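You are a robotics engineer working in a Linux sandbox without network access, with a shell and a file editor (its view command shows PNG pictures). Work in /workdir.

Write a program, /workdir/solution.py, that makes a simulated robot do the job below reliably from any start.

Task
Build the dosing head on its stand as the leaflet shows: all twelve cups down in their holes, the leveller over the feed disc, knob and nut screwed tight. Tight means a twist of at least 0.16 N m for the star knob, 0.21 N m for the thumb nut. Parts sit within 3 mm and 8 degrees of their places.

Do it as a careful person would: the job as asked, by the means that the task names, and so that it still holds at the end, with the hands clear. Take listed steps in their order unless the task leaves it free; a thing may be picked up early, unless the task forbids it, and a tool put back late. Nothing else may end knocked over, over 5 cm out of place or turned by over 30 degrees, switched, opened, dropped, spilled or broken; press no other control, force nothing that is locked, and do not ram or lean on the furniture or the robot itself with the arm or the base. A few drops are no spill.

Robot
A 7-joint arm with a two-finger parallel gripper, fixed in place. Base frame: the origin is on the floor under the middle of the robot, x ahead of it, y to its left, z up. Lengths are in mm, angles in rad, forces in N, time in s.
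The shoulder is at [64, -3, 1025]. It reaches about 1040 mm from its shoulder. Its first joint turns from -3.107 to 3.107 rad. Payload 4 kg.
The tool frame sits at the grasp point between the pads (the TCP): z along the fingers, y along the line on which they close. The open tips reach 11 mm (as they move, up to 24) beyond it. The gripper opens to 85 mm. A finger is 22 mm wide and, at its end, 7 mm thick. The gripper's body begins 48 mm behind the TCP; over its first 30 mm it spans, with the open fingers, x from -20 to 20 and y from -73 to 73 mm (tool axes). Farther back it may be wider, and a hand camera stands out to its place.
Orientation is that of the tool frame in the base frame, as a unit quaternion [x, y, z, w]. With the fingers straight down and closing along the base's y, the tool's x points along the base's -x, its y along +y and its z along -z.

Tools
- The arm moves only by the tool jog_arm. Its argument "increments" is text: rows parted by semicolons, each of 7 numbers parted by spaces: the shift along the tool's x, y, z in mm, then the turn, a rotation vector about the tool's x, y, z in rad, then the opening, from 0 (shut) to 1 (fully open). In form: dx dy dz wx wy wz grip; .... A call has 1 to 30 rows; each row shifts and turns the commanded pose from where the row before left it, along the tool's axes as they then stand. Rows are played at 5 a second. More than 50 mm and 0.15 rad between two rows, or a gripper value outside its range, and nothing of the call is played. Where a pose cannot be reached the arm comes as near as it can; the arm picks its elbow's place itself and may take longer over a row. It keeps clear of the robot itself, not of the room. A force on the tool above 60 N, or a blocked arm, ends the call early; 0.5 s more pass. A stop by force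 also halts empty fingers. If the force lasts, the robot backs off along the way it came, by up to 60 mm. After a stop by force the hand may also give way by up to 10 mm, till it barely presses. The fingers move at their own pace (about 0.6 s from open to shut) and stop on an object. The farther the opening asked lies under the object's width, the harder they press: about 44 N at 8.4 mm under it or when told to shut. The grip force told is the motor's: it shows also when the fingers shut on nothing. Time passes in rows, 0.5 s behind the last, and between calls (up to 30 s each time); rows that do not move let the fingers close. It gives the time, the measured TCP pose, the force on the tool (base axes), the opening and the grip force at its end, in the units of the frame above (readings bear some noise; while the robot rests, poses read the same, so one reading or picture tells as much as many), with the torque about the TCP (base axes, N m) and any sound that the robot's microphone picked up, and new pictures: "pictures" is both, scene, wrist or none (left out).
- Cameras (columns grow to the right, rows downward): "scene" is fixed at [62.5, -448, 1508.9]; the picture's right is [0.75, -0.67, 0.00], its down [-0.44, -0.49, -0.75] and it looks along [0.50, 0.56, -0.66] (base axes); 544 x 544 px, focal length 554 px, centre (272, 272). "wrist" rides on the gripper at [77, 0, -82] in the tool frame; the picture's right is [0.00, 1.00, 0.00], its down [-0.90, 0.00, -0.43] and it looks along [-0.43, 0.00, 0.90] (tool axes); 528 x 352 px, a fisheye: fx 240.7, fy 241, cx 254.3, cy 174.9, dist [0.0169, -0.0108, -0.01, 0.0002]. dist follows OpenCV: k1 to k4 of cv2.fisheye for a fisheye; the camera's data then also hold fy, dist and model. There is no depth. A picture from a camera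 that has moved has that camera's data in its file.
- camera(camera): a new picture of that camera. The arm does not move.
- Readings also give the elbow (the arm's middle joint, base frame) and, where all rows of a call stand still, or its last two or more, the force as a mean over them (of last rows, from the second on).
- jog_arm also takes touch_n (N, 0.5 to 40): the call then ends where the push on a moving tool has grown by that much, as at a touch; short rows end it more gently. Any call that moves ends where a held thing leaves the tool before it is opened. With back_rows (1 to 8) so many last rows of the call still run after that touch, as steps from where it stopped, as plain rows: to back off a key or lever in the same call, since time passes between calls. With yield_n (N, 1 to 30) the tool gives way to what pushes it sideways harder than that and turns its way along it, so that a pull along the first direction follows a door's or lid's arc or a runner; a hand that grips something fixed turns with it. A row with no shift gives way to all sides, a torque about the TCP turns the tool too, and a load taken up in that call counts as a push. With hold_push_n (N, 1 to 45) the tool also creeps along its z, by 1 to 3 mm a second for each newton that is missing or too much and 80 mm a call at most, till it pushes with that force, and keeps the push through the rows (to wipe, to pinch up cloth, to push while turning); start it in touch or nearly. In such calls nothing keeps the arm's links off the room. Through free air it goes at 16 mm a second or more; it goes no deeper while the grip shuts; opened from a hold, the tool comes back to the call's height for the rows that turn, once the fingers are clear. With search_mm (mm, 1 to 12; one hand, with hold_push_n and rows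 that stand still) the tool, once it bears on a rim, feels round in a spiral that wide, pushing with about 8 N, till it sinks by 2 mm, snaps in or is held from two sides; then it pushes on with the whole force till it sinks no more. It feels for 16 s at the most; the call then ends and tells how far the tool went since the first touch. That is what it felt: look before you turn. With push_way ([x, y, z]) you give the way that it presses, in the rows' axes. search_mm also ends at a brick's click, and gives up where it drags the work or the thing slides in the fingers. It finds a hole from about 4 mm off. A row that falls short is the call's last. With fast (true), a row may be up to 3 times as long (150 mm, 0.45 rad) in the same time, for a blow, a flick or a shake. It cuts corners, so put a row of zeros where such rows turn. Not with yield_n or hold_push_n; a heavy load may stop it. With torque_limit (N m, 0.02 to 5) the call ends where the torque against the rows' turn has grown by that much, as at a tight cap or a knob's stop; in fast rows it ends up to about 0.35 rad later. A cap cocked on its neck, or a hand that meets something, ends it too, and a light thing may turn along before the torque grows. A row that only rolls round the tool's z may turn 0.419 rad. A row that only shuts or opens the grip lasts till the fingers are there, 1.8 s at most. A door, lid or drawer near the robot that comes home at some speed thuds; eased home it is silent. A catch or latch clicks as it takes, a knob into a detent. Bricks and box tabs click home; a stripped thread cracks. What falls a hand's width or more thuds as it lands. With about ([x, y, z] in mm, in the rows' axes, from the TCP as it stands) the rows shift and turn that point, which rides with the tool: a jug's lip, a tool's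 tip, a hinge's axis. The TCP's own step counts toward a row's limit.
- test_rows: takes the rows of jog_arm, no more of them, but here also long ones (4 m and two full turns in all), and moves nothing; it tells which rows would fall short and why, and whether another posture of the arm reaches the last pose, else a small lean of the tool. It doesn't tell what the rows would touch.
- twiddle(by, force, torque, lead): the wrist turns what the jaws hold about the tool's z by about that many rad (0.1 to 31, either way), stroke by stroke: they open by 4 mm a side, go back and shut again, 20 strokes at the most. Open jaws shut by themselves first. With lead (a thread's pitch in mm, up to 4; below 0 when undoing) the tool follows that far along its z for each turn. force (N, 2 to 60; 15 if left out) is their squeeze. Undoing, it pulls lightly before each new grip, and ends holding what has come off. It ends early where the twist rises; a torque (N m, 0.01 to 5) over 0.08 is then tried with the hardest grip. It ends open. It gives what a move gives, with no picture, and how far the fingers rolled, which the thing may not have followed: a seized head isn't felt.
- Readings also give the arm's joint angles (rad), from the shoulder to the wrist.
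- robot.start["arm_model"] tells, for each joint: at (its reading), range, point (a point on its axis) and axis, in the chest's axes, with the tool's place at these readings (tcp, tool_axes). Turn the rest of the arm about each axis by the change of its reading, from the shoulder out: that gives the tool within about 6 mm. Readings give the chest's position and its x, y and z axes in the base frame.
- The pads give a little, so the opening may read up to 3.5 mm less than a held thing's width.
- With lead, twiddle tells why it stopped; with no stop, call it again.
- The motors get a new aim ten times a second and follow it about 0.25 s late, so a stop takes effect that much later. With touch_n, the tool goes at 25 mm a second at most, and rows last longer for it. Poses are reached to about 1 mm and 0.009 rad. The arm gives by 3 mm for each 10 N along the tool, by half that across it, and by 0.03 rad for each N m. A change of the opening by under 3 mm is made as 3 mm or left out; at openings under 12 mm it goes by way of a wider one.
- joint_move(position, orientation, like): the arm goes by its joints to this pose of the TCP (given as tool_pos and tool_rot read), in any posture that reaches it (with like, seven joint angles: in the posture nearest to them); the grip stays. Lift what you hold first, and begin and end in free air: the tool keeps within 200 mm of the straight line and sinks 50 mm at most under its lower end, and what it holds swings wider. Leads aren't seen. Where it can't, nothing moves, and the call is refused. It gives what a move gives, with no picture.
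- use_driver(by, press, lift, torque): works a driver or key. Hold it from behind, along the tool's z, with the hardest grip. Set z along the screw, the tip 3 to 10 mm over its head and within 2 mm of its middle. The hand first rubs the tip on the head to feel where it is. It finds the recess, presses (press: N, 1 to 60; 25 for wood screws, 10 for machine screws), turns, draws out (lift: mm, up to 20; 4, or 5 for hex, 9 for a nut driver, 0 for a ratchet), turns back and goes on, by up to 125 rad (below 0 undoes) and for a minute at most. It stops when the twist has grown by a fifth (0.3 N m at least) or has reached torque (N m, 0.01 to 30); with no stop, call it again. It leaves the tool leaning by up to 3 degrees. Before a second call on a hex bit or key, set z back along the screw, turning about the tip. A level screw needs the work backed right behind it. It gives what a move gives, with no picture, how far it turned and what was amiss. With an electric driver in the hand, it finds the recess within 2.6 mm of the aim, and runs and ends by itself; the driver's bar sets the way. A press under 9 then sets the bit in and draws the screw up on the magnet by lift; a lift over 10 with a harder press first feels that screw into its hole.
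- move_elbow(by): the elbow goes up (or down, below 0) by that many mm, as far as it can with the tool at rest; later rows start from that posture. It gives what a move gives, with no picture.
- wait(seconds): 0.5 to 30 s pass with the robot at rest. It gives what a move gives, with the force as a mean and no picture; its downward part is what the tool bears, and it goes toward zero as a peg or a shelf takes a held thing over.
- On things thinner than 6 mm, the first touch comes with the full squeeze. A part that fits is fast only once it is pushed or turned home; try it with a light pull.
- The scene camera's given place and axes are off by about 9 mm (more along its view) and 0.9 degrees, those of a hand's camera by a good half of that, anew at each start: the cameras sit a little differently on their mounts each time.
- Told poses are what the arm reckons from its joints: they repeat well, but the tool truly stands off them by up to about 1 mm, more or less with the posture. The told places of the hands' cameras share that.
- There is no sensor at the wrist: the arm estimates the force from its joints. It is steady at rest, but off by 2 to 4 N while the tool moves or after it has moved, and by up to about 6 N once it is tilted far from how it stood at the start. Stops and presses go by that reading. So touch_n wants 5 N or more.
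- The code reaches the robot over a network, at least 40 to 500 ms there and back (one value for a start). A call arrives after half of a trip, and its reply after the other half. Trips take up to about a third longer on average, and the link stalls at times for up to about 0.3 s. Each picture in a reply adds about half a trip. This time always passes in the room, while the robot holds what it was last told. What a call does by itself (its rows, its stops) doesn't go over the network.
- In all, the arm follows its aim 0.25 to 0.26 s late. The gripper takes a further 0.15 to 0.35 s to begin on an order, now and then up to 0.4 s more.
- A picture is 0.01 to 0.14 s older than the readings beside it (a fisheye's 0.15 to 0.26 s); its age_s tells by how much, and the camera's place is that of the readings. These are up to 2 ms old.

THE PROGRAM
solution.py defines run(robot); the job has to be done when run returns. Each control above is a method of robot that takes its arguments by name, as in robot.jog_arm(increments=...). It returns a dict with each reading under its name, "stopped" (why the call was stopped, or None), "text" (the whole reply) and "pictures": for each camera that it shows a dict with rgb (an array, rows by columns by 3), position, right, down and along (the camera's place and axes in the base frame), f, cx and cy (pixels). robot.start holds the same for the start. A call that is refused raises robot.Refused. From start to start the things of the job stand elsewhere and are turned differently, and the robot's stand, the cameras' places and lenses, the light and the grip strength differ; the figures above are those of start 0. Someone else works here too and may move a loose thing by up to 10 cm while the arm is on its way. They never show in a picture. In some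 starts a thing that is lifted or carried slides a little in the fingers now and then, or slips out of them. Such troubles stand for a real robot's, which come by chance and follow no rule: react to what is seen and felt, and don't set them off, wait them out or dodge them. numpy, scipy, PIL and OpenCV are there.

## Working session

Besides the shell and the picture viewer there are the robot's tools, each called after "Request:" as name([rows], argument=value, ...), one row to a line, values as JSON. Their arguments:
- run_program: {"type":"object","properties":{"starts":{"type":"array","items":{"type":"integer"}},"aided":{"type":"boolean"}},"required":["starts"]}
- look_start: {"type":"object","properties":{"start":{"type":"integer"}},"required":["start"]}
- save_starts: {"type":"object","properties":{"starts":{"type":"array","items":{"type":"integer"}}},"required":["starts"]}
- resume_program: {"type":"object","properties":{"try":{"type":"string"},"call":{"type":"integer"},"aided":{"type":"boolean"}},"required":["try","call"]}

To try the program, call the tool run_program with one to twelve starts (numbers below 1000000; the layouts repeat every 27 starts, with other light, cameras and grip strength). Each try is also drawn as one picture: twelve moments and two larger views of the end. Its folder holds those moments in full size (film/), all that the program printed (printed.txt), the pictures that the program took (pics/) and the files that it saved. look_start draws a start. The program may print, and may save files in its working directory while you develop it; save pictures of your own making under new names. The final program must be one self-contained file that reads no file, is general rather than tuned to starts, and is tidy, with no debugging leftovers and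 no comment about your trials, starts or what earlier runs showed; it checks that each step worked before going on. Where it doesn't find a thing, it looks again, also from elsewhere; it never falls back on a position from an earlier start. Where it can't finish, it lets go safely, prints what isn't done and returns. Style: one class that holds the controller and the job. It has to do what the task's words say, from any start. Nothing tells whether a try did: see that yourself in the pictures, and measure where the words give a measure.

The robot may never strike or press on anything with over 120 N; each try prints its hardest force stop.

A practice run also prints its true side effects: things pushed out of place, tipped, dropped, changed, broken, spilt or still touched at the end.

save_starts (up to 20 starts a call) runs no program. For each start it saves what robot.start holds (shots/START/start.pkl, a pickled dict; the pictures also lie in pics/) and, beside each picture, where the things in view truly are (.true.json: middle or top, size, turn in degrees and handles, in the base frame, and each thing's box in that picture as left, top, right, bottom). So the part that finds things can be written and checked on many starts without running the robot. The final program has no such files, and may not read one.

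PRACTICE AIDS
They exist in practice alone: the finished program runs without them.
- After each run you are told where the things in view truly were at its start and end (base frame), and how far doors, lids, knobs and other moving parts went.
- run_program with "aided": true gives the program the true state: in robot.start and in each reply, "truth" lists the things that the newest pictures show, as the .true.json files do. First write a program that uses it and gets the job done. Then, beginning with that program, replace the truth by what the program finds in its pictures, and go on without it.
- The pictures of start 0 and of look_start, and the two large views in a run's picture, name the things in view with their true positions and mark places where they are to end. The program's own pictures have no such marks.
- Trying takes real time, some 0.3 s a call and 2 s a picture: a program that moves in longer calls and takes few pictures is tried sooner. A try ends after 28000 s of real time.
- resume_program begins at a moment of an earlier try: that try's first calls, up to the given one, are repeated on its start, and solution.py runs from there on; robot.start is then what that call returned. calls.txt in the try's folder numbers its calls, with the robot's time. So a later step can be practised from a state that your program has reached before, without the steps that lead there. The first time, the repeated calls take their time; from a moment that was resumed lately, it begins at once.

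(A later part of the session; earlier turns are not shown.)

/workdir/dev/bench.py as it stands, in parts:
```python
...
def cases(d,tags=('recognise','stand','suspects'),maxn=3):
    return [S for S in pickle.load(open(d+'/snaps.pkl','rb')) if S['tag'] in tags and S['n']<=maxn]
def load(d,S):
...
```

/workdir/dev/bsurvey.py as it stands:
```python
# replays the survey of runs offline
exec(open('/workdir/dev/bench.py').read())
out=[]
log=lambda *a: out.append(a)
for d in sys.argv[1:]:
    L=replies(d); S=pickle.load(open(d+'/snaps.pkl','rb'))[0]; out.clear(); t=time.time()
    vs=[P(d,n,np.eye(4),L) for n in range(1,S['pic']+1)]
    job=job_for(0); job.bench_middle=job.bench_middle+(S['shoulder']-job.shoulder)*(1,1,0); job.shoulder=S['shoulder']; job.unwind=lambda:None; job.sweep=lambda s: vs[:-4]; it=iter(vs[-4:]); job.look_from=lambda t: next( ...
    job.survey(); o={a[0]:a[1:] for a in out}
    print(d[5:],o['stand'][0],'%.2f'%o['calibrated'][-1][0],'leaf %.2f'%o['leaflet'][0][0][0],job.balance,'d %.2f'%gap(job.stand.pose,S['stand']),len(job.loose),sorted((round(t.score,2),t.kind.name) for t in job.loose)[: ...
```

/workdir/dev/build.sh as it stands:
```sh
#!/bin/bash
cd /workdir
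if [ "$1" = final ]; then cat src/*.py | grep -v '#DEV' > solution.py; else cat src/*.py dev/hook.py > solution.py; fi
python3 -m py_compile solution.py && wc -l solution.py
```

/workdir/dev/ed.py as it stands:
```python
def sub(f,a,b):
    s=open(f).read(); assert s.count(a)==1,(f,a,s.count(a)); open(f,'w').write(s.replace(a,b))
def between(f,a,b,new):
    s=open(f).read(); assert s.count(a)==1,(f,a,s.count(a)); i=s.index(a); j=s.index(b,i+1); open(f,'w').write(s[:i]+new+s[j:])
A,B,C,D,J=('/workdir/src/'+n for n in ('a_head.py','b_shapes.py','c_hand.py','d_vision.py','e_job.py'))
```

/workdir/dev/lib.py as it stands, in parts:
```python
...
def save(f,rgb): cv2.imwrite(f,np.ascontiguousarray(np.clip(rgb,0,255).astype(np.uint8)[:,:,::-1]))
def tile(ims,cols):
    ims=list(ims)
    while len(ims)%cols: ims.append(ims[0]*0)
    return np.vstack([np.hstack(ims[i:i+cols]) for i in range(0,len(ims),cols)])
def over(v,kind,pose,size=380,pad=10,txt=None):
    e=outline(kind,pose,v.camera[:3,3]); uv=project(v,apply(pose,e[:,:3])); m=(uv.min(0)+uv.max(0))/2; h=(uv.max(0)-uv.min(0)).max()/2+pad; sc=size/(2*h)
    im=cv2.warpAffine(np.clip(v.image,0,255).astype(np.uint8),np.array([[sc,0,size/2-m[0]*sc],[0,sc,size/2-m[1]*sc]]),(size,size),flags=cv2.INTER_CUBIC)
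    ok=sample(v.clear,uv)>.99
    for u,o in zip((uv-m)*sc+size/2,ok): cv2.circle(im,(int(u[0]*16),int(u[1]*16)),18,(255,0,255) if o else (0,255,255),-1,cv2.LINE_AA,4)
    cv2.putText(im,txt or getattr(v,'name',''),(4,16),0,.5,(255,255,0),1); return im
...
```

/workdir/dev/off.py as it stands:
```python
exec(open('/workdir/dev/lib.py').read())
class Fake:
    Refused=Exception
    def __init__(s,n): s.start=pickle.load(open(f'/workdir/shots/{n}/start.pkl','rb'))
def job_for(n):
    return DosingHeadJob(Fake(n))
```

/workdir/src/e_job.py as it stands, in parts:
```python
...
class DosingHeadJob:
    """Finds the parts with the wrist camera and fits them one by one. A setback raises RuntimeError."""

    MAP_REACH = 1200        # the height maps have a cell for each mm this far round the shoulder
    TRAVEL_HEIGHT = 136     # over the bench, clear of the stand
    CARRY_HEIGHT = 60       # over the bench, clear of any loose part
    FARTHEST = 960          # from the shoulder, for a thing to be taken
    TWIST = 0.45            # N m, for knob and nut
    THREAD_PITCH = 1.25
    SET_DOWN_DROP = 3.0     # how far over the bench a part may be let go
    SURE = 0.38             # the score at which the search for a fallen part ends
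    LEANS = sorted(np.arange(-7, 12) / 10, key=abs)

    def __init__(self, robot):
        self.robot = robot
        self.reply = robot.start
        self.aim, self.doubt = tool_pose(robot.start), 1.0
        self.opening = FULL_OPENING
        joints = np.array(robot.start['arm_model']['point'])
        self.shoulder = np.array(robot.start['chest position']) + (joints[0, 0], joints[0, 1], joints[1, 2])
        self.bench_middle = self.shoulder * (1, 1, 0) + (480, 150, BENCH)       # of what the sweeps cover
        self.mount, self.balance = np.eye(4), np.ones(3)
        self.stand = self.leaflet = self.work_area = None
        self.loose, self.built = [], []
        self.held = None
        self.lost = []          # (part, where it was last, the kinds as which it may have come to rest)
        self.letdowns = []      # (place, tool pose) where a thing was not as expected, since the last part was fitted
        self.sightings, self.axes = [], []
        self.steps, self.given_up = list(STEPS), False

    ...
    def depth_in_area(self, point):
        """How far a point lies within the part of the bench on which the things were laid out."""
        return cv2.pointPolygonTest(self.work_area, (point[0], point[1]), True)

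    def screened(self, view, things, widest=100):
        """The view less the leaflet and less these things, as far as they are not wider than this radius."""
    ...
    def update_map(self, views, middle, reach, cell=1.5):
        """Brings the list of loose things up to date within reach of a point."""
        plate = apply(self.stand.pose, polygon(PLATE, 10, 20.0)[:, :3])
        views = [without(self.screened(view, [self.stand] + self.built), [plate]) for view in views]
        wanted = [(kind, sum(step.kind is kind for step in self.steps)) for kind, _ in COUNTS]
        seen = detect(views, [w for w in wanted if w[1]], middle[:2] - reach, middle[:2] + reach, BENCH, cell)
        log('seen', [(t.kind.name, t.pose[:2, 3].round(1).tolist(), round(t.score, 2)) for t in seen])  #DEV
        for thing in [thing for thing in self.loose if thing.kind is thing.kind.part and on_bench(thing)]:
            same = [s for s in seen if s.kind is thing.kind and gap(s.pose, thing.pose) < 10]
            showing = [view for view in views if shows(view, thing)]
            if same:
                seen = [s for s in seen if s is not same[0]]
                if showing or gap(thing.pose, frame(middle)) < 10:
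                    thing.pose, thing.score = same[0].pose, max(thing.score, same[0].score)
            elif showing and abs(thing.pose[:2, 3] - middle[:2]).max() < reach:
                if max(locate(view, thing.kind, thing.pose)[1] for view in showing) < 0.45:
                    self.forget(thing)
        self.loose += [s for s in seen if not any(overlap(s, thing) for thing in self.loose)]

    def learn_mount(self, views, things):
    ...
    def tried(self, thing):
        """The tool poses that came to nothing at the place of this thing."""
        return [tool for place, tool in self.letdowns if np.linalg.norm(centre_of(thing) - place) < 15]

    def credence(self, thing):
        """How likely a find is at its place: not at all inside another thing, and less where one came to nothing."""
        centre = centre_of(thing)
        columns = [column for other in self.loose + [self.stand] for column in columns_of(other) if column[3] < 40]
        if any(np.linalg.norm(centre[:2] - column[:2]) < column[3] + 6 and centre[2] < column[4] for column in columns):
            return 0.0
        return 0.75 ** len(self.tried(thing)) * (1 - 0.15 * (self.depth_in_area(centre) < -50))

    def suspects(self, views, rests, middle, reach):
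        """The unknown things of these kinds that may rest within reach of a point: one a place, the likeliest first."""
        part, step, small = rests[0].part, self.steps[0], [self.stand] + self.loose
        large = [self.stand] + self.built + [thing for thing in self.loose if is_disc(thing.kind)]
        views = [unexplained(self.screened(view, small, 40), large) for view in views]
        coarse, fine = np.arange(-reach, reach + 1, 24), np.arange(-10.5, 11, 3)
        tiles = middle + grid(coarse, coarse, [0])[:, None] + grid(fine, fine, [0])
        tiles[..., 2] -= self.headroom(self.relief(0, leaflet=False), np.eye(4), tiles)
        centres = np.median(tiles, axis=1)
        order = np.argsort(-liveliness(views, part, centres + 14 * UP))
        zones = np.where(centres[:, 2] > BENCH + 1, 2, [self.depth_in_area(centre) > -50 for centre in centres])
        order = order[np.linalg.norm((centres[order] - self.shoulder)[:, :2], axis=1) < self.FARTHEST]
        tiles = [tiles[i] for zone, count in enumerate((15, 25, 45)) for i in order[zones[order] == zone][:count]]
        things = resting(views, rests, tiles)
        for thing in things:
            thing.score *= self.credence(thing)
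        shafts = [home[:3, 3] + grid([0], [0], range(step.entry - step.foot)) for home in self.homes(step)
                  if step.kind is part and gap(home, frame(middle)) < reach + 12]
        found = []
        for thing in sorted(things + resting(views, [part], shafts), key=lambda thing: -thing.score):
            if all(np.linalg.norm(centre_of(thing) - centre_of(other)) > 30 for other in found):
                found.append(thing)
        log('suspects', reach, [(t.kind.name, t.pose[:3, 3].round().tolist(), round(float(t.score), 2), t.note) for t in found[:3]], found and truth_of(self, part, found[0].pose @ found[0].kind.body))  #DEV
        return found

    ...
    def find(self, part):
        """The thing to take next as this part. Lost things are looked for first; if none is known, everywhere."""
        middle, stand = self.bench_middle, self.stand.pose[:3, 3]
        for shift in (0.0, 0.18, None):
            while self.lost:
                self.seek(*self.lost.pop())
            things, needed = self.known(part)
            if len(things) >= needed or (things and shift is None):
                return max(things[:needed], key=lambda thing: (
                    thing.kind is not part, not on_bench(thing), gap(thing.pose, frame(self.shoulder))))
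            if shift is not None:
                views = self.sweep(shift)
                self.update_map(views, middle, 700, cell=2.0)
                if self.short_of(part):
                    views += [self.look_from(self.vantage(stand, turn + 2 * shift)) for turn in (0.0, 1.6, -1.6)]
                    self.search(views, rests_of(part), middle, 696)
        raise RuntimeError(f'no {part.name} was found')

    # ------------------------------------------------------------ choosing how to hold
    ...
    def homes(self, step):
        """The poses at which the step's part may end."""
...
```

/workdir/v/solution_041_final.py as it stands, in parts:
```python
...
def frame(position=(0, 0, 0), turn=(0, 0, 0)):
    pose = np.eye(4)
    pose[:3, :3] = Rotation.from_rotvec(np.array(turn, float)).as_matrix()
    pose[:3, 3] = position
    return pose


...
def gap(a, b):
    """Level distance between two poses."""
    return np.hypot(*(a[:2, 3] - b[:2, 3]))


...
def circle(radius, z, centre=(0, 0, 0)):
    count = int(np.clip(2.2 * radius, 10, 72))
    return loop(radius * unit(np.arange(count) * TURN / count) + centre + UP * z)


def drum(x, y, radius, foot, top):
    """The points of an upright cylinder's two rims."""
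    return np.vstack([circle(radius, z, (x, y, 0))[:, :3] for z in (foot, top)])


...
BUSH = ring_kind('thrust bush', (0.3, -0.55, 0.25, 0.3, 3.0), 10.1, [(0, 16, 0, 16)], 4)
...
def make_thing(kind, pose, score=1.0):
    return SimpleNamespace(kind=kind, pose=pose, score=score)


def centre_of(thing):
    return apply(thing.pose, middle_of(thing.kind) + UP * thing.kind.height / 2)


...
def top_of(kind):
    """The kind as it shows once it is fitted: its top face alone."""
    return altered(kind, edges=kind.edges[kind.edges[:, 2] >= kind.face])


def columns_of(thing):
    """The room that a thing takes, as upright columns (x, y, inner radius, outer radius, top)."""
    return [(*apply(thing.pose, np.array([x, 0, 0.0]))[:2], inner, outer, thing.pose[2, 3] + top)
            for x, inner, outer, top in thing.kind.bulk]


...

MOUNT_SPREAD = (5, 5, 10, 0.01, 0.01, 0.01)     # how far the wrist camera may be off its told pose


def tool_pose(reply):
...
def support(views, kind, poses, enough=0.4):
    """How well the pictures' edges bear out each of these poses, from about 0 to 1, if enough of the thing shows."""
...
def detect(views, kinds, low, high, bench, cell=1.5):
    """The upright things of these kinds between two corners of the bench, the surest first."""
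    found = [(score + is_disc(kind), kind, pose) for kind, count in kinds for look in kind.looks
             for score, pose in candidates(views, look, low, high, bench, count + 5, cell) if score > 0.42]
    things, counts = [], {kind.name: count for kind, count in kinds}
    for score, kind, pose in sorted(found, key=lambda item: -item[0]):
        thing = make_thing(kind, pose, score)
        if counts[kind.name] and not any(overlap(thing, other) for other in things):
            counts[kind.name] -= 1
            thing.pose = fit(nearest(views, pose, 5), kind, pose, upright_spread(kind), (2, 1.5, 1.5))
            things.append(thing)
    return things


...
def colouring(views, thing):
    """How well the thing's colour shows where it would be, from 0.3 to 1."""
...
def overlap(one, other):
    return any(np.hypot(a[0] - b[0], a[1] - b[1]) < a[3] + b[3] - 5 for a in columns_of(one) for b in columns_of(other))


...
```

```bash
cd /workdir && cat > /tmp/e.py <<'E'
exec(open('/workdir/dev/ed.py').read())
sub(D,"""# how far the wrist camera may be off its told pose
""","""# how far the wrist camera may be off its told pose
LEAST_SCORE = 0.42                              # for an upright thing to count as seen
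""")
sub(D,"count + 5, cell) if score > 0.42]","count + 5, cell) if score > LEAST_SCORE]")
sub(J,"""        self.stand = self.leaflet = self.work_area = None
""","""        self.work_area = drum(*self.shoulder[:2], self.FARTHEST, 0, 0)[:72, :2].astype(np.float32)
        self.stand = self.leaflet = None
""")
sub(J,"drum(*self.shoulder[:2], self.FARTHEST, 0, 0)[:72, :2].astype(np.float32)","circle(self.FARTHEST, 0, self.shoulder)[:, :2].astype(np.float32)     # until surveyed")
sub(J,"FARTHEST = 960 ","FARTHEST = 990 ")
sub(J,"""        self.loose += [s for s in seen if not any(overlap(s, thing) for thing in self.loose)]
""","""        seen = [s for s in seen if s.score * self.credence(s) > LEAST_SCORE]
        self.loose += [s for s in seen if not any(overlap(s, thing) for thing in self.loose)]
""")
between(J,"    def credence(self, thing):","    def suspects(",'''    def credence(self, thing):
        """How far a find is believed: not inside another thing or out of reach, and less where one came to nothing."""
        centre = centre_of(thing)
        columns = [column for other in self.loose + [self.stand] for column in columns_of(other) if column[3] < 40]
        inside = any(np.hypot(*centre[:2] - (x, y)) < outer + 6 and centre[2] < top for x, y, _, outer, top in columns)
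        if inside or gap(frame(centre), frame(self.shoulder)) > self.FARTHEST:
            return 0.0
        return 0.75 ** len(self.tried(thing)) * (1 - 0.15 * (self.depth_in_area(centre) < -50))

''')
E
python3 /tmp/e.py; awk 'length>120 && !/#DEV/ {print FILENAME": "FNR}' src/*.py; timeout 500 python3 dev/bsurvey.py runs/040_start228 runs/040_start231 | cut -c1-200 | tail -8; dev/build.sh
```

```text
040_start228 [0.4, 0.5, 0.77, 0.83, 0.65] 0.76 leaf 0.78 [1.   1.04 1.14] d 0.00 20 [(0.61, 'wide cup'), (0.62, 'thrust bush')] 16s
040_start231 [0.49, 0.6, 0.79, 0.84, 0.62] 0.78 leaf 0.86 [1.07 1.02 1.  ] d 0.00 20 [(0.57, 'star knob'), (0.7, 'post sleeve')] 15s
1880 solution.py
```

```bash
cd /workdir && cat > /tmp/e.py <<'E'
exec(open('/workdir/dev/ed.py').read())
sub(J,"""        raise RuntimeError(f'no {part.name} was found')
""","""        self.letdowns.clear()       # it may be at a place that was given up
        raise RuntimeError(f'no {part.name} was found')
""")
E
python3 /tmp/e.py; dev/build.sh; cp -r src v/src_042
```

```text
1881 solution.py
```

Request:
run_program(starts=[2700,2702,2703,2706,2707,2708,2709,2711,2712,2714,2715,2716])

```text
start 2700: the program ran to its end; ended at 1746 s after 798 calls; force stops 0; side effects: none; picture: runs/042_start2700/film.png
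truly, at the start (base frame, mm): thrust bush middle [460.0, 93.0, 748.0], turned 13.0 degrees; cup disc middle [686.0, 387.0, 753.0], turned 22.0 degrees; wide cup middle [429.0, 151.0, 754.0], turned 83.0 degrees; wide cup middle [448.0, 378.0, 754.0], turned -81.0 degrees; wide cup middle [545.0, 397.0, 754.0], turned -6.0 degrees; wide cup middle [401.0, 312.0, 754.0], turned 8.0 degrees; wide cup middle [563.0, 585.0, 754.0], turned 171.0 degrees; wide cup middle [521.0, 662.0, 754.0], turned 146.0 degrees; dose spacer middle [439.0, 466.0, 746.0], turned -22.0 degrees; feed disc middle [676.0, -32.0, 752.0], turned -110.0 degrees; narrow cup middle [530.0, 317.0, 763.0], turned -65.0 degrees; narrow cup middle [541.0, 91.0, 763.0], turned -105.0 degrees; narrow cup middle [570.0, -261.0, 763.0], turned -167.0 degrees; narrow cup middle [619.0, -196.0, 763.0], turned -84.0 degrees; narrow cup middle [800.0, -170.0, 763.0], turned 66.0 degrees; narrow cup middle [430.0, -112.0, 763.0], turned 152.0 degrees
truly, at the end (base frame, mm): thrust bush middle [665.0, 210.0, 766.0], turned 145.0 degrees; cup disc middle [686.0, 387.0, 753.0], turned 22.0 degrees; wide cup middle [429.0, 151.0, 754.0], turned 83.0 degrees; wide cup middle [448.0, 378.0, 754.0], turned -81.0 degrees; wide cup middle [545.0, 397.0, 754.0], turned -6.0 degrees; wide cup middle [401.0, 312.0, 754.0], turned 8.0 degrees; wide cup middle [563.0, 585.0, 754.0], turned 171.0 degrees; wide cup middle [521.0, 662.0, 754.0], turned 146.0 degrees; dose spacer middle [439.0, 466.0, 746.0], turned -22.0 degrees; feed disc middle [676.0, -32.0, 752.0], turned -110.0 degrees; narrow cup middle [530.0, 317.0, 763.0], turned -65.0 degrees; narrow cup middle [541.0, 91.0, 763.0], turned -105.0 degrees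; narrow cup middle [570.0, -261.0, 763.0], turned -167.0 degrees; narrow cup middle [619.0, -196.0, 763.0], turned -84.0 degrees; narrow cup middle [800.0, -170.0, 763.0], turned 66.0 degrees; narrow cup middle [430.0, -112.0, 763.0], turned 152.0 degrees
Setback: the thrust bush slipped out of the fingers.
Setback: no thrust bush was found.
Setback: no thrust bush was found.
Setback: no thrust bush was found.
Setback: no thrust bush was found.
Setback: no thrust bush was found.
Setback: no thrust bush was found.
Not fitted: thrust bush, cup disc, wide cup, wide cup, wide cup, wide cup, wide cup, wide cup, dose spacer, feed disc, narrow cup, narrow cup, narrow cup, narrow cup, narrow cup, narrow cup, star knob, post sleeve, leveller, thumb nut.

start 2702: the program ran to its end; ended at 1134 s after 509 calls; force stops 0; side effects: none; picture: runs/042_start2702/film.png
truly, at the start (base frame, mm): thrust bush middle [532.0, 419.0, 748.0], turned 146.0 degrees; cup disc middle [720.0, 415.0, 753.0], turned 88.0 degrees; wide cup middle [557.0, 169.0, 754.0], turned -27.0 degrees; wide cup middle [597.0, 352.0, 754.0], turned 116.0 degrees; wide cup middle [458.0, 502.0, 754.0], turned -150.0 degrees; wide cup middle [568.0, 498.0, 754.0], turned -170.0 degrees; wide cup middle [524.0, 574.0, 754.0], turned 41.0 degrees; wide cup middle [433.0, 604.0, 754.0], turned -87.0 degrees; dose spacer middle [519.0, 252.0, 746.0], turned 40.0 degrees; feed disc middle [704.0, 3.0, 752.0], turned -9.0 degrees; narrow cup middle [493.0, -84.0, 763.0], turned 177.0 degrees; narrow cup middle [504.0, -167.0, 763.0], turned -124.0 degrees; narrow cup middle [432.0, -82.0, 763.0], turned -120.0 degrees; narrow cup middle [594.0, -167.0, 763.0], turned 141.0 degrees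; narrow cup middle [553.0, -105.0, 763.0], turned -120.0 degrees; narrow cup middle [493.0, 113.0, 763.0], turned 153.0 degrees
truly, at the end (base frame, mm): cup disc middle [665.0, 210.0, 787.0], turned 89.0 degrees; wide cup middle [639.0, 254.0, 773.0], turned -155.0 degrees; wide cup middle [639.0, 166.0, 773.0], turned -158.0 degrees; wide cup middle [613.0, 210.0, 773.0], turned -25.0 degrees; feed disc middle [665.0, 210.0, 824.0], turned -31.0 degrees; narrow cup middle [692.0, 254.0, 799.0], turned -134.0 degrees; narrow cup middle [691.0, 165.0, 799.0], turned -130.0 degrees; narrow cup middle [718.0, 208.0, 799.0], turned -163.0 degrees; narrow cup middle [614.0, 211.0, 799.0], turned 151.0 degrees; narrow cup middle [639.0, 166.0, 799.0], turned -83.0 degrees; narrow cup middle [640.0, 255.0, 799.0], turned 171.0 degrees; post sleeve middle [665.0, 113.0, 811.0], turned 78.0 degrees; leaf leveller middle [665.0, 140.0, 835.0], turned -90.0 degrees; star knob middle [665.0, 210.0, 847.0], turned 61.0 degrees; thumb nut middle [665.0, 113.0, 854.0], turned 74.0 degrees
The dosing head is built.

start 2703: the program ran to its end; ended at 1580 s after 632 calls; force stops 0; side effects: none; picture: runs/042_start2703/film.png
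truly, at the start (base frame, mm): thrust bush middle [411.0, 198.0, 748.0], turned 40.0 degrees; cup disc middle [431.0, 421.0, 753.0], turned -25.0 degrees; wide cup middle [199.0, 472.0, 754.0], turned 58.0 degrees; wide cup middle [211.0, 280.0, 754.0], turned -80.0 degrees; wide cup middle [327.0, 552.0, 754.0], turned 179.0 degrees; wide cup middle [348.0, 297.0, 754.0], turned 66.0 degrees; wide cup middle [495.0, 125.0, 754.0], turned -115.0 degrees; wide cup middle [265.0, 377.0, 754.0], turned -150.0 degrees; dose spacer middle [523.0, 25.0, 746.0], turned -137.0 degrees; feed disc middle [782.0, 132.0, 752.0], turned 26.0 degrees; narrow cup middle [817.0, -16.0, 763.0], turned -55.0 degrees; narrow cup middle [622.0, -104.0, 763.0], turned -1.0 degrees; narrow cup middle [688.0, -44.0, 763.0], turned -43.0 degrees; narrow cup middle [654.0, 59.0, 763.0], turned 80.0 degrees; narrow cup middle [928.0, -22.0, 763.0], turned 70.0 degrees; narrow cup middle [729.0, -115.0, 763.0], turned 161.0 degrees
truly, at the end (base frame, mm): cup disc middle [605.0, 265.0, 787.0], turned -44.0 degrees; wide cup middle [568.0, 229.0, 773.0], turned -18.0 degrees; wide cup middle [618.0, 215.0, 773.0], turned -172.0 degrees; feed disc middle [604.0, 266.0, 824.0], turned 75.0 degrees; narrow cup middle [641.0, 303.0, 799.0], turned 4.0 degrees; narrow cup middle [618.0, 215.0, 799.0], turned 84.0 degrees; narrow cup middle [568.0, 228.0, 799.0], turned -4.0 degrees; narrow cup middle [590.0, 316.0, 799.0], turned 106.0 degrees; narrow cup middle [654.0, 253.0, 799.0], turned 60.0 degrees; narrow cup middle [554.0, 278.0, 799.0], turned -162.0 degrees; post sleeve middle [673.0, 197.0, 811.0], turned -117.0 degrees; leaf leveller middle [654.0, 216.0, 835.0], turned -45.0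 degrees; star knob middle [604.0, 265.0, 848.0], turned 46.0 degrees; thumb nut middle [673.0, 197.0, 854.0], turned 91.0 degrees
Setback: the thrust bush slipped out of the fingers.
Setback: the cup disc slipped out of the fingers.
Setback: the star knob has shifted in the fingers.
The dosing head is built.

start 2706: the program ran to its end; ended at 1121 s after 514 calls; force stops 0; side effects: none; picture: runs/042_start2706/film.png
truly, at the start (base frame, mm): thrust bush middle [432.0, 245.0, 748.0], turned -8.0 degrees; cup disc middle [619.0, 387.0, 753.0], turned -108.0 degrees; wide cup middle [433.0, 485.0, 754.0], turned -28.0 degrees; wide cup middle [402.0, 115.0, 754.0], turned 71.0 degrees; wide cup middle [618.0, 528.0, 754.0], turned 51.0 degrees; wide cup middle [376.0, 576.0, 754.0], turned 40.0 degrees; wide cup middle [365.0, 382.0, 754.0], turned -7.0 degrees; wide cup middle [477.0, 607.0, 754.0], turned 69.0 degrees; dose spacer middle [488.0, 246.0, 746.0], turned 91.0 degrees; feed disc middle [654.0, -67.0, 752.0], turned 180.0 degrees; narrow cup middle [385.0, 32.0, 763.0], turned -13.0 degrees; narrow cup middle [412.0, -244.0, 763.0], turned 4.0 degrees; narrow cup middle [491.0, 102.0, 763.0], turned 47.0 degrees; narrow cup middle [492.0, -233.0, 763.0], turned 69.0 degrees; narrow cup middle [590.0, -233.0, 763.0], turned -138.0 degrees; narrow cup middle [525.0, -41.0, 763.0], turned -159.0 degrees
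truly, at the end (base frame, mm): cup disc middle [615.0, 160.0, 787.0], turned -150.0 degrees; wide cup middle [590.0, 115.0, 773.0], turned -15.0 degrees; wide cup middle [562.0, 160.0, 773.0], turned -51.0 degrees; wide cup middle [589.0, 204.0, 773.0], turned 44.0 degrees; wide cup middle [641.0, 205.0, 773.0], turned -70.0 degrees; feed disc middle [615.0, 160.0, 824.0], turned -90.0 degrees; narrow cup middle [589.0, 204.0, 799.0], turned -43.0 degrees; narrow cup middle [641.0, 115.0, 799.0], turned 24.0 degrees; narrow cup middle [641.0, 204.0, 799.0], turned 14.0 degrees; narrow cup middle [589.0, 115.0, 799.0], turned 130.0 degrees; narrow cup middle [667.0, 160.0, 799.0], turned -88.0 degrees; narrow cup middle [562.0, 160.0, 799.0], turned -160.0 degrees; post sleeve middle [616.0, 63.0, 811.0], turned 150.0 degrees; leaf leveller middle [615.0, 90.0, 835.0], turned -90.0 degrees; star knob middle [615.0, 160.0, 848.0], turned 59.0 degrees; thumb nut middle [615.0, 63.0, 854.0], turned 170.0 degrees
The dosing head is built.

start 2707: the program ran to its end; ended at 1388 s after 544 calls; force stops 0; side effects: none; picture: runs/042_start2707/film.png
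truly, at the start (base frame, mm): thrust bush middle [462.0, 506.0, 748.0], turned 103.0 degrees; cup disc middle [732.0, 292.0, 753.0], turned -96.0 degrees; wide cup middle [476.0, 385.0, 754.0], turned 170.0 degrees; wide cup middle [508.0, 160.0, 754.0], turned 73.0 degrees; wide cup middle [441.0, 257.0, 754.0], turned 172.0 degrees; wide cup middle [470.0, 79.0, 754.0], turned 0.0 degrees; wide cup middle [563.0, 485.0, 754.0], turned 18.0 degrees; wide cup middle [544.0, 403.0, 754.0], turned -93.0 degrees; dose spacer middle [549.0, -45.0, 746.0], turned -121.0 degrees; feed disc middle [701.0, -163.0, 752.0], turned -100.0 degrees; narrow cup middle [405.0, 46.0, 763.0], turned -9.0 degrees; narrow cup middle [491.0, -148.0, 763.0], turned 9.0 degrees; narrow cup middle [570.0, -115.0, 763.0], turned 39.0 degrees; narrow cup middle [476.0, -262.0, 763.0], turned 69.0 degrees; narrow cup middle [506.0, 12.0, 763.0], turned 179.0 degrees; narrow cup middle [584.0, -319.0, 763.0], turned 176.0 degrees
truly, at the end (base frame, mm): cup disc middle [665.0, 110.0, 787.0], turned -91.0 degrees; wide cup middle [639.0, 156.0, 773.0], turned -106.0 degrees; wide cup middle [638.0, 66.0, 773.0], turned 165.0 degrees; wide cup middle [692.0, 155.0, 773.0], turned -162.0 degrees; wide cup middle [613.0, 111.0, 773.0], turned -65.0 degrees; feed disc middle [665.0, 110.0, 824.0], turned -90.0 degrees; narrow cup middle [717.0, 109.0, 799.0], turned -35.0 degrees; narrow cup middle [691.0, 154.0, 799.0], turned 49.0 degrees; narrow cup middle [613.0, 111.0, 799.0], turned 58.0 degrees; narrow cup middle [690.0, 64.0, 799.0], turned 0.0 degrees; narrow cup middle [639.0, 156.0, 799.0], turned 132.0 degrees; narrow cup middle [639.0, 66.0, 799.0], turned -136.0 degrees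; post sleeve middle [665.0, 12.0, 811.0], turned -34.0 degrees; leaf leveller middle [665.0, 40.0, 835.0], turned -90.0 degrees; star knob middle [665.0, 110.0, 848.0], turned -119.0 degrees; thumb nut middle [665.0, 13.0, 854.0], turned -115.0 degrees
The dosing head is built.

start 2708: the program ran to its end; ended at 1182 s after 497 calls; force stops 0; side effects: none; picture: runs/042_start2708/film.png
truly, at the start (base frame, mm): thrust bush middle [368.0, 196.0, 748.0], turned 160.0 degrees; cup disc middle [447.0, 434.0, 753.0], turned -90.0 degrees; wide cup middle [393.0, 705.0, 754.0], turned 179.0 degrees; wide cup middle [453.0, 613.0, 754.0], turned 16.0 degrees; wide cup middle [350.0, 580.0, 754.0], turned -31.0 degrees; wide cup middle [521.0, 702.0, 754.0], turned -18.0 degrees; wide cup middle [345.0, 286.0, 754.0], turned 64.0 degrees; wide cup middle [442.0, 552.0, 754.0], turned -179.0 degrees; dose spacer middle [318.0, 137.0, 746.0], turned -28.0 degrees; feed disc middle [598.0, 6.0, 752.0], turned 91.0 degrees; narrow cup middle [320.0, -80.0, 763.0], turned 143.0 degrees; narrow cup middle [335.0, 10.0, 763.0], turned 126.0 degrees; narrow cup middle [431.0, -138.0, 763.0], turned 62.0 degrees; narrow cup middle [637.0, -134.0, 763.0], turned -77.0 degrees; narrow cup middle [344.0, -148.0, 763.0], turned -175.0 degrees; narrow cup middle [563.0, -189.0, 763.0], turned -150.0 degrees
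truly, at the end (base frame, mm): cup disc middle [565.0, 260.0, 787.0], turned -90.0 degrees; wide cup middle [540.0, 305.0, 773.0], turned 70.0 degrees; wide cup middle [591.0, 305.0, 773.0], turned -36.0 degrees; wide cup middle [513.0, 260.0, 773.0], turned -104.0 degrees; feed disc middle [565.0, 260.0, 824.0], turned 90.0 degrees; narrow cup middle [540.0, 306.0, 799.0], turned -112.0 degrees; narrow cup middle [591.0, 215.0, 799.0], turned 77.0 degrees; narrow cup middle [617.0, 260.0, 799.0], turned 95.0 degrees; narrow cup middle [513.0, 260.0, 799.0], turned -64.0 degrees; narrow cup middle [539.0, 215.0, 799.0], turned -110.0 degrees; narrow cup middle [591.0, 305.0, 799.0], turned -104.0 degrees; post sleeve middle [565.0, 163.0, 811.0], turned 77.0 degrees; leaf leveller middle [565.0, 190.0, 835.0], turned -91.0 degrees; star knob middle [565.0, 260.0, 848.0], turned 60.0 degrees; thumb nut middle [565.0, 163.0, 854.0], turned -135.0 degrees
The dosing head is built.

start 2709: the program ran to its end; ended at 1297 s after 528 calls; force stops 0; side effects: none; picture: runs/042_start2709/film.png
truly, at the start (base frame, mm): thrust bush middle [650.0, 525.0, 748.0], turned -131.0 degrees; cup disc middle [693.0, 353.0, 753.0], turned -88.0 degrees; wide cup middle [507.0, 219.0, 754.0], turned 114.0 degrees; wide cup middle [552.0, 448.0, 754.0], turned 48.0 degrees; wide cup middle [422.0, 223.0, 754.0], turned 0.0 degrees; wide cup middle [431.0, 395.0, 754.0], turned -143.0 degrees; wide cup middle [435.0, 307.0, 754.0], turned -113.0 degrees; wide cup middle [526.0, 530.0, 754.0], turned 17.0 degrees; dose spacer middle [578.0, 384.0, 746.0], turned -70.0 degrees; feed disc middle [669.0, -78.0, 752.0], turned -104.0 degrees; narrow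 cup middle [462.0, -70.0, 763.0], turned -94.0 degrees; narrow cup middle [398.0, -172.0, 763.0], turned 70.0 degrees; narrow cup middle [522.0, -68.0, 763.0], turned -158.0 degrees; narrow cup middle [895.0, -166.0, 763.0], turned 39.0 degrees; narrow cup middle [509.0, 151.0, 763.0], turned -132.0 degrees; narrow cup middle [545.0, -275.0, 763.0], turned -69.0 degrees
truly, at the end (base frame, mm): cup disc middle [665.0, 160.0, 787.0], turned -90.0 degrees; wide cup middle [640.0, 115.0, 773.0], turned -159.0 degrees; wide cup middle [639.0, 205.0, 773.0], turned -141.0 degrees; wide cup middle [692.0, 205.0, 773.0], turned -80.0 degrees; wide cup middle [614.0, 160.0, 773.0], turned -72.0 degrees; feed disc middle [665.0, 160.0, 824.0], turned -89.0 degrees; narrow cup middle [639.0, 205.0, 799.0], turned -125.0 degrees; narrow cup middle [718.0, 160.0, 799.0], turned 122.0 degrees; narrow cup middle [692.0, 115.0, 799.0], turned -173.0 degrees; narrow cup middle [691.0, 205.0, 799.0], turned 105.0 degrees; narrow cup middle [640.0, 115.0, 799.0], turned -130.0 degrees; narrow cup middle [613.0, 159.0, 799.0], turned -1.0 degrees; post sleeve middle [666.0, 63.0, 811.0], turned -140.0 degrees; leaf leveller middle [665.0, 90.0, 835.0], turned -90.0 degrees; star knob middle [665.0, 160.0, 848.0], turned 1.0 degrees; thumb nut middle [665.0, 63.0, 854.0], turned -147.0 degrees
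The dosing head is built.

start 2711: the program ran to its end; ended at 1122 s after 514 calls; force stops 0; side effects: none; picture: runs/042_start2711/film.png
truly, at the start (base frame, mm): thrust bush middle [532.0, 381.0, 748.0], turned -57.0 degrees; cup disc middle [700.0, 482.0, 753.0], turned -123.0 degrees; wide cup middle [474.0, 371.0, 754.0], turned -10.0 degrees; wide cup middle [592.0, 633.0, 754.0], turned 135.0 degrees; wide cup middle [490.0, 475.0, 754.0], turned 63.0 degrees; wide cup middle [565.0, 309.0, 754.0], turned 92.0 degrees; wide cup middle [486.0, 544.0, 754.0], turned -165.0 degrees; wide cup middle [714.0, 279.0, 754.0], turned 178.0 degrees; dose spacer middle [436.0, 18.0, 746.0], turned -34.0 degrees; feed disc middle [635.0, -70.0, 752.0], turned -4.0 degrees; narrow cup middle [494.0, 245.0, 763.0], turned 20.0 degrees; narrow cup middle [472.0, -237.0, 763.0], turned -110.0 degrees; narrow cup middle [475.0, -48.0, 763.0], turned -80.0 degrees; narrow cup middle [479.0, -169.0, 763.0], turned 157.0 degrees; narrow cup middle [552.0, 180.0, 763.0], turned -13.0 degrees; narrow cup middle [625.0, -363.0, 763.0], turned -127.0 degrees
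truly, at the end (base frame, mm): cup disc middle [665.0, 160.0, 787.0], turned -89.0 degrees; wide cup middle [612.0, 159.0, 773.0], turned 46.0 degrees; wide cup middle [640.0, 115.0, 773.0], turned 67.0 degrees; wide cup middle [690.0, 205.0, 773.0], turned 123.0 degrees; wide cup middle [639.0, 204.0, 773.0], turned -164.0 degrees; feed disc middle [665.0, 160.0, 824.0], turned 31.0 degrees; narrow cup middle [692.0, 115.0, 799.0], turned -27.0 degrees; narrow cup middle [638.0, 205.0, 799.0], turned -99.0 degrees; narrow cup middle [718.0, 161.0, 799.0], turned -52.0 degrees; narrow cup middle [691.0, 206.0, 799.0], turned -171.0 degrees; narrow cup middle [612.0, 158.0, 799.0], turned -152.0 degrees; narrow cup middle [640.0, 115.0, 799.0], turned -55.0 degrees; post sleeve middle [666.0, 63.0, 811.0], turned -77.0 degrees; leaf leveller middle [665.0, 90.0, 835.0], turned -91.0 degrees; star knob middle [665.0, 160.0, 848.0], turned 61.0 degrees; thumb nut middle [665.0, 63.0, 854.0], turned 165.0 degrees
The dosing head is built.

start 2712: the program ran to its end; ended at 1439 s after 614 calls; force stops 0; side effects: none; picture: runs/042_start2712/film.png
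truly, at the start (base frame, mm): thrust bush middle [432.0, 344.0, 748.0], turned 177.0 degrees; cup disc middle [691.0, 502.0, 753.0], turned -70.0 degrees; wide cup middle [455.0, 686.0, 754.0], turned -104.0 degrees; wide cup middle [631.0, 663.0, 754.0], turned -51.0 degrees; wide cup middle [526.0, 486.0, 754.0], turned -167.0 degrees; wide cup middle [507.0, 202.0, 754.0], turned 43.0 degrees; wide cup middle [522.0, 626.0, 754.0], turned -161.0 degrees; wide cup middle [534.0, 290.0, 754.0], turned 47.0 degrees; dose spacer middle [458.0, 120.0, 746.0], turned 12.0 degrees; feed disc middle [803.0, -122.0, 752.0], turned -155.0 degrees; narrow cup middle [606.0, -44.0, 763.0], turned 21.0 degrees; narrow cup middle [538.0, -156.0, 763.0], turned 146.0 degrees; narrow cup middle [543.0, 131.0, 763.0], turned 175.0 degrees; narrow cup middle [539.0, -2.0, 763.0], turned -41.0 degrees; narrow cup middle [460.0, 3.0, 763.0], turned -107.0 degrees; narrow cup middle [635.0, -135.0, 763.0], turned 85.0 degrees
truly, at the end (base frame, mm): cup disc middle [665.0, 260.0, 787.0], turned -90.0 degrees; wide cup middle [640.0, 306.0, 773.0], turned 126.0 degrees; wide cup middle [613.0, 260.0, 773.0], turned -139.0 degrees; wide cup middle [639.0, 215.0, 773.0], turned -153.0 degrees; wide cup middle [691.0, 305.0, 773.0], turned 97.0 degrees; feed disc middle [665.0, 260.0, 824.0], turned -91.0 degrees; narrow cup middle [613.0, 261.0, 799.0], turned 48.0 degrees; narrow cup middle [640.0, 306.0, 799.0], turned 145.0 degrees; narrow cup middle [690.0, 215.0, 799.0], turned 141.0 degrees; narrow cup middle [691.0, 305.0, 799.0], turned -15.0 degrees; narrow cup middle [716.0, 260.0, 799.0], turned -45.0 degrees; narrow cup middle [638.0, 215.0, 799.0], turned 135.0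 degrees; post sleeve middle [665.0, 163.0, 811.0], turned -157.0 degrees; leaf leveller middle [665.0, 190.0, 835.0], turned -90.0 degrees; star knob middle [665.0, 260.0, 848.0], turned -1.0 degrees; thumb nut middle [665.0, 163.0, 854.0], turned 2.0 degrees
Setback: the wide cup slipped out of the fingers.
The dosing head is built.

start 2714: the program ran to its end; ended at 1374 s after 629 calls; force stops 0; side effects: none; picture: runs/042_start2714/film.png
truly, at the start (base frame, mm): thrust bush middle [679.0, 249.0, 748.0], turned -46.0 degrees; cup disc middle [694.0, 475.0, 753.0], turned -71.0 degrees; wide cup middle [457.0, 103.0, 754.0], turned -43.0 degrees; wide cup middle [553.0, 193.0, 754.0], turned -72.0 degrees; wide cup middle [472.0, 561.0, 754.0], turned -130.0 degrees; wide cup middle [572.0, 311.0, 754.0], turned -138.0 degrees; wide cup middle [494.0, 430.0, 754.0], turned -56.0 degrees; wide cup middle [484.0, 206.0, 754.0], turned 158.0 degrees; dose spacer middle [445.0, 280.0, 746.0], turned 162.0 degrees; feed disc middle [707.0, -155.0, 752.0], turned -10.0 degrees; narrow cup middle [430.0, -214.0, 763.0], turned -95.0 degrees; narrow cup middle [559.0, 75.0, 763.0], turned -153.0 degrees; narrow cup middle [506.0, -384.0, 763.0], turned -81.0 degrees; narrow cup middle [457.0, -43.0, 763.0], turned 73.0 degrees; narrow cup middle [539.0, -232.0, 763.0], turned -23.0 degrees; narrow cup middle [445.0, -297.0, 763.0], turned -180.0 degrees
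truly, at the end (base frame, mm): cup disc middle [665.0, 110.0, 787.0], turned -30.0 degrees; wide cup middle [639.0, 64.0, 773.0], turned 14.0 degrees; wide cup middle [691.0, 155.0, 773.0], turned 165.0 degrees; wide cup middle [613.0, 110.0, 773.0], turned -95.0 degrees; wide cup middle [639.0, 155.0, 773.0], turned 132.0 degrees; feed disc middle [665.0, 110.0, 824.0], turned 30.0 degrees; narrow cup middle [691.0, 65.0, 799.0], turned -90.0 degrees; narrow cup middle [717.0, 109.0, 799.0], turned 169.0 degrees; narrow cup middle [612.0, 109.0, 799.0], turned -2.0 degrees; narrow cup middle [639.0, 155.0, 799.0], turned 4.0 degrees; narrow cup middle [639.0, 64.0, 799.0], turned 21.0 degrees; narrow cup middle [690.0, 155.0, 799.0], turned -113.0 degrees; post sleeve middle [665.0, 12.0, 811.0], turned 2.0 degrees; leaf leveller middle [665.0, 40.0, 835.0], turned -90.0 degrees; star knob middle [665.0, 110.0, 848.0], turned 0.0 degrees; thumb nut middle [665.0, 13.0, 854.0], turned -156.0 degrees
Setback: the cup disc slipped out of the fingers.
Setback: the leveller slipped out of the fingers.
The dosing head is built.

start 2715: the program ran to its end; ended at 1204 s after 517 calls; force stops 0; side effects: none; picture: runs/042_start2715/film.png
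truly, at the start (base frame, mm): thrust bush middle [561.0, 121.0, 748.0], turned -51.0 degrees; cup disc middle [471.0, 508.0, 753.0], turned -34.0 degrees; wide cup middle [325.0, 429.0, 754.0], turned 148.0 degrees; wide cup middle [485.0, 303.0, 754.0], turned -169.0 degrees; wide cup middle [272.0, 671.0, 754.0], turned -81.0 degrees; wide cup middle [305.0, 315.0, 754.0], turned 16.0 degrees; wide cup middle [437.0, 355.0, 754.0], turned -50.0 degrees; wide cup middle [354.0, 633.0, 754.0], turned 123.0 degrees; dose spacer middle [635.0, 140.0, 746.0], turned 88.0 degrees; feed disc middle [821.0, 157.0, 752.0], turned -61.0 degrees; narrow cup middle [513.0, 218.0, 763.0], turned -89.0 degrees; narrow cup middle [659.0, 83.0, 763.0], turned 64.0 degrees; narrow cup middle [700.0, -91.0, 763.0], turned -90.0 degrees; narrow cup middle [602.0, 37.0, 763.0], turned 17.0 degrees; narrow cup middle [821.0, -51.0, 763.0], turned 41.0 degrees; narrow cup middle [693.0, -17.0, 763.0], turned -125.0 degrees
truly, at the end (base frame, mm): cup disc middle [604.0, 336.0, 787.0], turned -44.0 degrees; wide cup middle [590.0, 386.0, 773.0], turned 151.0 degrees; wide cup middle [554.0, 350.0, 773.0], turned 129.0 degrees; wide cup middle [568.0, 299.0, 773.0], turned 57.0 degrees; feed disc middle [604.0, 336.0, 824.0], turned -44.0 degrees; narrow cup middle [655.0, 324.0, 799.0], turned -23.0 degrees; narrow cup middle [619.0, 286.0, 799.0], turned 128.0 degrees; narrow cup middle [554.0, 349.0, 799.0], turned -38.0 degrees; narrow cup middle [591.0, 386.0, 799.0], turned 55.0 degrees; narrow cup middle [641.0, 373.0, 799.0], turned 79.0 degrees; narrow cup middle [568.0, 299.0, 799.0], turned -96.0 degrees; post sleeve middle [673.0, 267.0, 811.0], turned -86.0 degrees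; leaf leveller middle [654.0, 287.0, 835.0], turned -46.0 degrees; star knob middle [604.0, 336.0, 848.0], turned -14.0 degrees; thumb nut middle [673.0, 268.0, 854.0], turned 88.0 degrees
The dosing head is built.

start 2716: the program ran to its end; ended at 1192 s after 498 calls; force stops 0; side effects: none; picture: runs/042_start2716/film.png
truly, at the start (base frame, mm): thrust bush middle [542.0, 231.0, 748.0], turned -180.0 degrees; cup disc middle [752.0, 405.0, 753.0], turned -107.0 degrees; wide cup middle [462.0, 49.0, 754.0], turned -148.0 degrees; wide cup middle [645.0, 266.0, 754.0], turned -93.0 degrees; wide cup middle [474.0, 236.0, 754.0], turned 45.0 degrees; wide cup middle [736.0, 267.0, 754.0], turned 155.0 degrees; wide cup middle [424.0, 156.0, 754.0], turned 177.0 degrees; wide cup middle [491.0, 141.0, 754.0], turned 174.0 degrees; dose spacer middle [414.0, 317.0, 746.0], turned -74.0 degrees; feed disc middle [698.0, -273.0, 752.0], turned -93.0 degrees; narrow cup middle [562.0, -231.0, 763.0], turned -28.0 degrees; narrow cup middle [567.0, -117.0, 763.0], turned 161.0 degrees; narrow cup middle [442.0, -207.0, 763.0], turned -159.0 degrees; narrow cup middle [468.0, -11.0, 763.0], turned 180.0 degrees; narrow cup middle [385.0, -190.0, 763.0], turned 161.0 degrees; narrow cup middle [474.0, -314.0, 763.0], turned -133.0 degrees
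truly, at the end (base frame, mm): cup disc middle [615.0, 110.0, 787.0], turned -90.0 degrees; wide cup middle [563.0, 110.0, 773.0], turned -65.0 degrees; wide cup middle [589.0, 66.0, 773.0], turned -97.0 degrees; feed disc middle [615.0, 110.0, 824.0], turned -30.0 degrees; narrow cup middle [667.0, 110.0, 799.0], turned 27.0 degrees; narrow cup middle [589.0, 65.0, 799.0], turned -174.0 degrees; narrow cup middle [641.0, 65.0, 799.0], turned -125.0 degrees; narrow cup middle [642.0, 155.0, 799.0], turned -142.0 degrees; narrow cup middle [590.0, 155.0, 799.0], turned 174.0 degrees; narrow cup middle [564.0, 110.0, 799.0], turned -84.0 degrees; post sleeve middle [615.0, 12.0, 811.0], turned -111.0 degrees; leaf leveller middle [615.0, 40.0, 835.0], turned -91.0 degrees; star knob middle [615.0, 110.0, 848.0], turned 121.0 degrees; thumb nut middle [615.0, 13.0, 854.0], turned 82.0 degrees
The dosing head is built.
```

```bash
cd /workdir; grep -E "^(STEP|hold|entry|lowered|SETB|suspects)" runs/042_start2700/log.txt | head -9 | cut -c1-330; cat > /tmp/t1.py <<'E'
exec(open('/workdir/dev/bench.py').read())
d='runs/042_start2700'
ims=[]
for s in cases(d)[:2]:
    job,vs,part,T=load(d,s); h=job.homes(job.steps[0])[0]
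    print([support([v],BUSH,h).round(2)[0] for v in vs],[support([v],top_of(BUSH),h).round(2)[0] for v in vs],colouring(vs,make_thing(BUSH,h)))
    ims+=[over(job.screened(v,[job.stand],40),BUSH,h,260,22) for v in vs]
save('/tmp/a.png',tile(ims,3))
E
python3 /tmp/t1.py
```

```text
STEP thrust bush 77.1
hold [0.88] 0.88 [-0.01 -0.01 -0.07] 0.9 [ 0.56 -2.55 -1.55] [ 0.01 -0.02]  1.84 
entry [-0.02  0.02 99.41]
SETBACK the thrust bush slipped out of the fingers 
suspects 24 [('thrust bush', [666.0, 210.0, 757.0], 0.18, (0.45, 0.04, 0.83)), ('slanting thrust bush', [674.0, 213.0, 820.0], 0.0, (0.06, 0.04, 0.09))] 
suspects 264 [('thrust bush', [666.0, 210.0, 758.0], 0.16, (0.4, 0.04, 0.82)), ('toppled thrust bush', [533.0, 294.0, 740.0], 0.09, (0.21, 0.0, 0.39)), ('toppled thrust bush', [545.0, 372.0, 740.0], 0.08, (0.2, 0.0, 0.35))] 
suspects 24 [('thrust bush', [666.0, 210.0, 757.0], 0.17, (0.43, 0.01, 0.78)), ('toppled thrust bush', [669.0, 178.0, 761.0], 0.05, (0.09, 0.02, 0.18)), ('toppled thrust bush', [697.0, 211.0, 758.0], 0.04, (0.09, 0.0, 0.12))] 
suspects 696 [('thrust bush', [666.0, 210.0, 758.0], 0.17, (0.41, 0.08, 0.83)), ('toppled thrust bush', [377.0, 52.0, 740.0], 0.11, (0.25, 0.0, 0.39)), ('toppled thrust bush', [376.0, -95.0, 740.0], 0.1, (0.26, 0.0, 0.36))] 
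suspects 24 [('thrust bush', [666.0, 210.0, 759.0], 0.22, (0.44, 0.01, 0.8)), ('toppled thrust bush', [664.0, 178.0, 761.0], 0.05, (0.08, 0.01, 0.18)), ('toppled thrust bush', [697.0, 211.0, 758.0], 0.04, (0.1, 0.0, 0.13))] 
[np.float64(0.67), np.float64(0.74), np.float64(0.63)] [np.float64(0.62), np.float64(0.7), np.float64(0.63)] 0.6411535644274418
[np.float64(0.72), np.float64(0.74), np.float64(0.66)] [np.float64(0.68), np.float64(0.69), np.float64(0.65)] 0.7082035584758213
```

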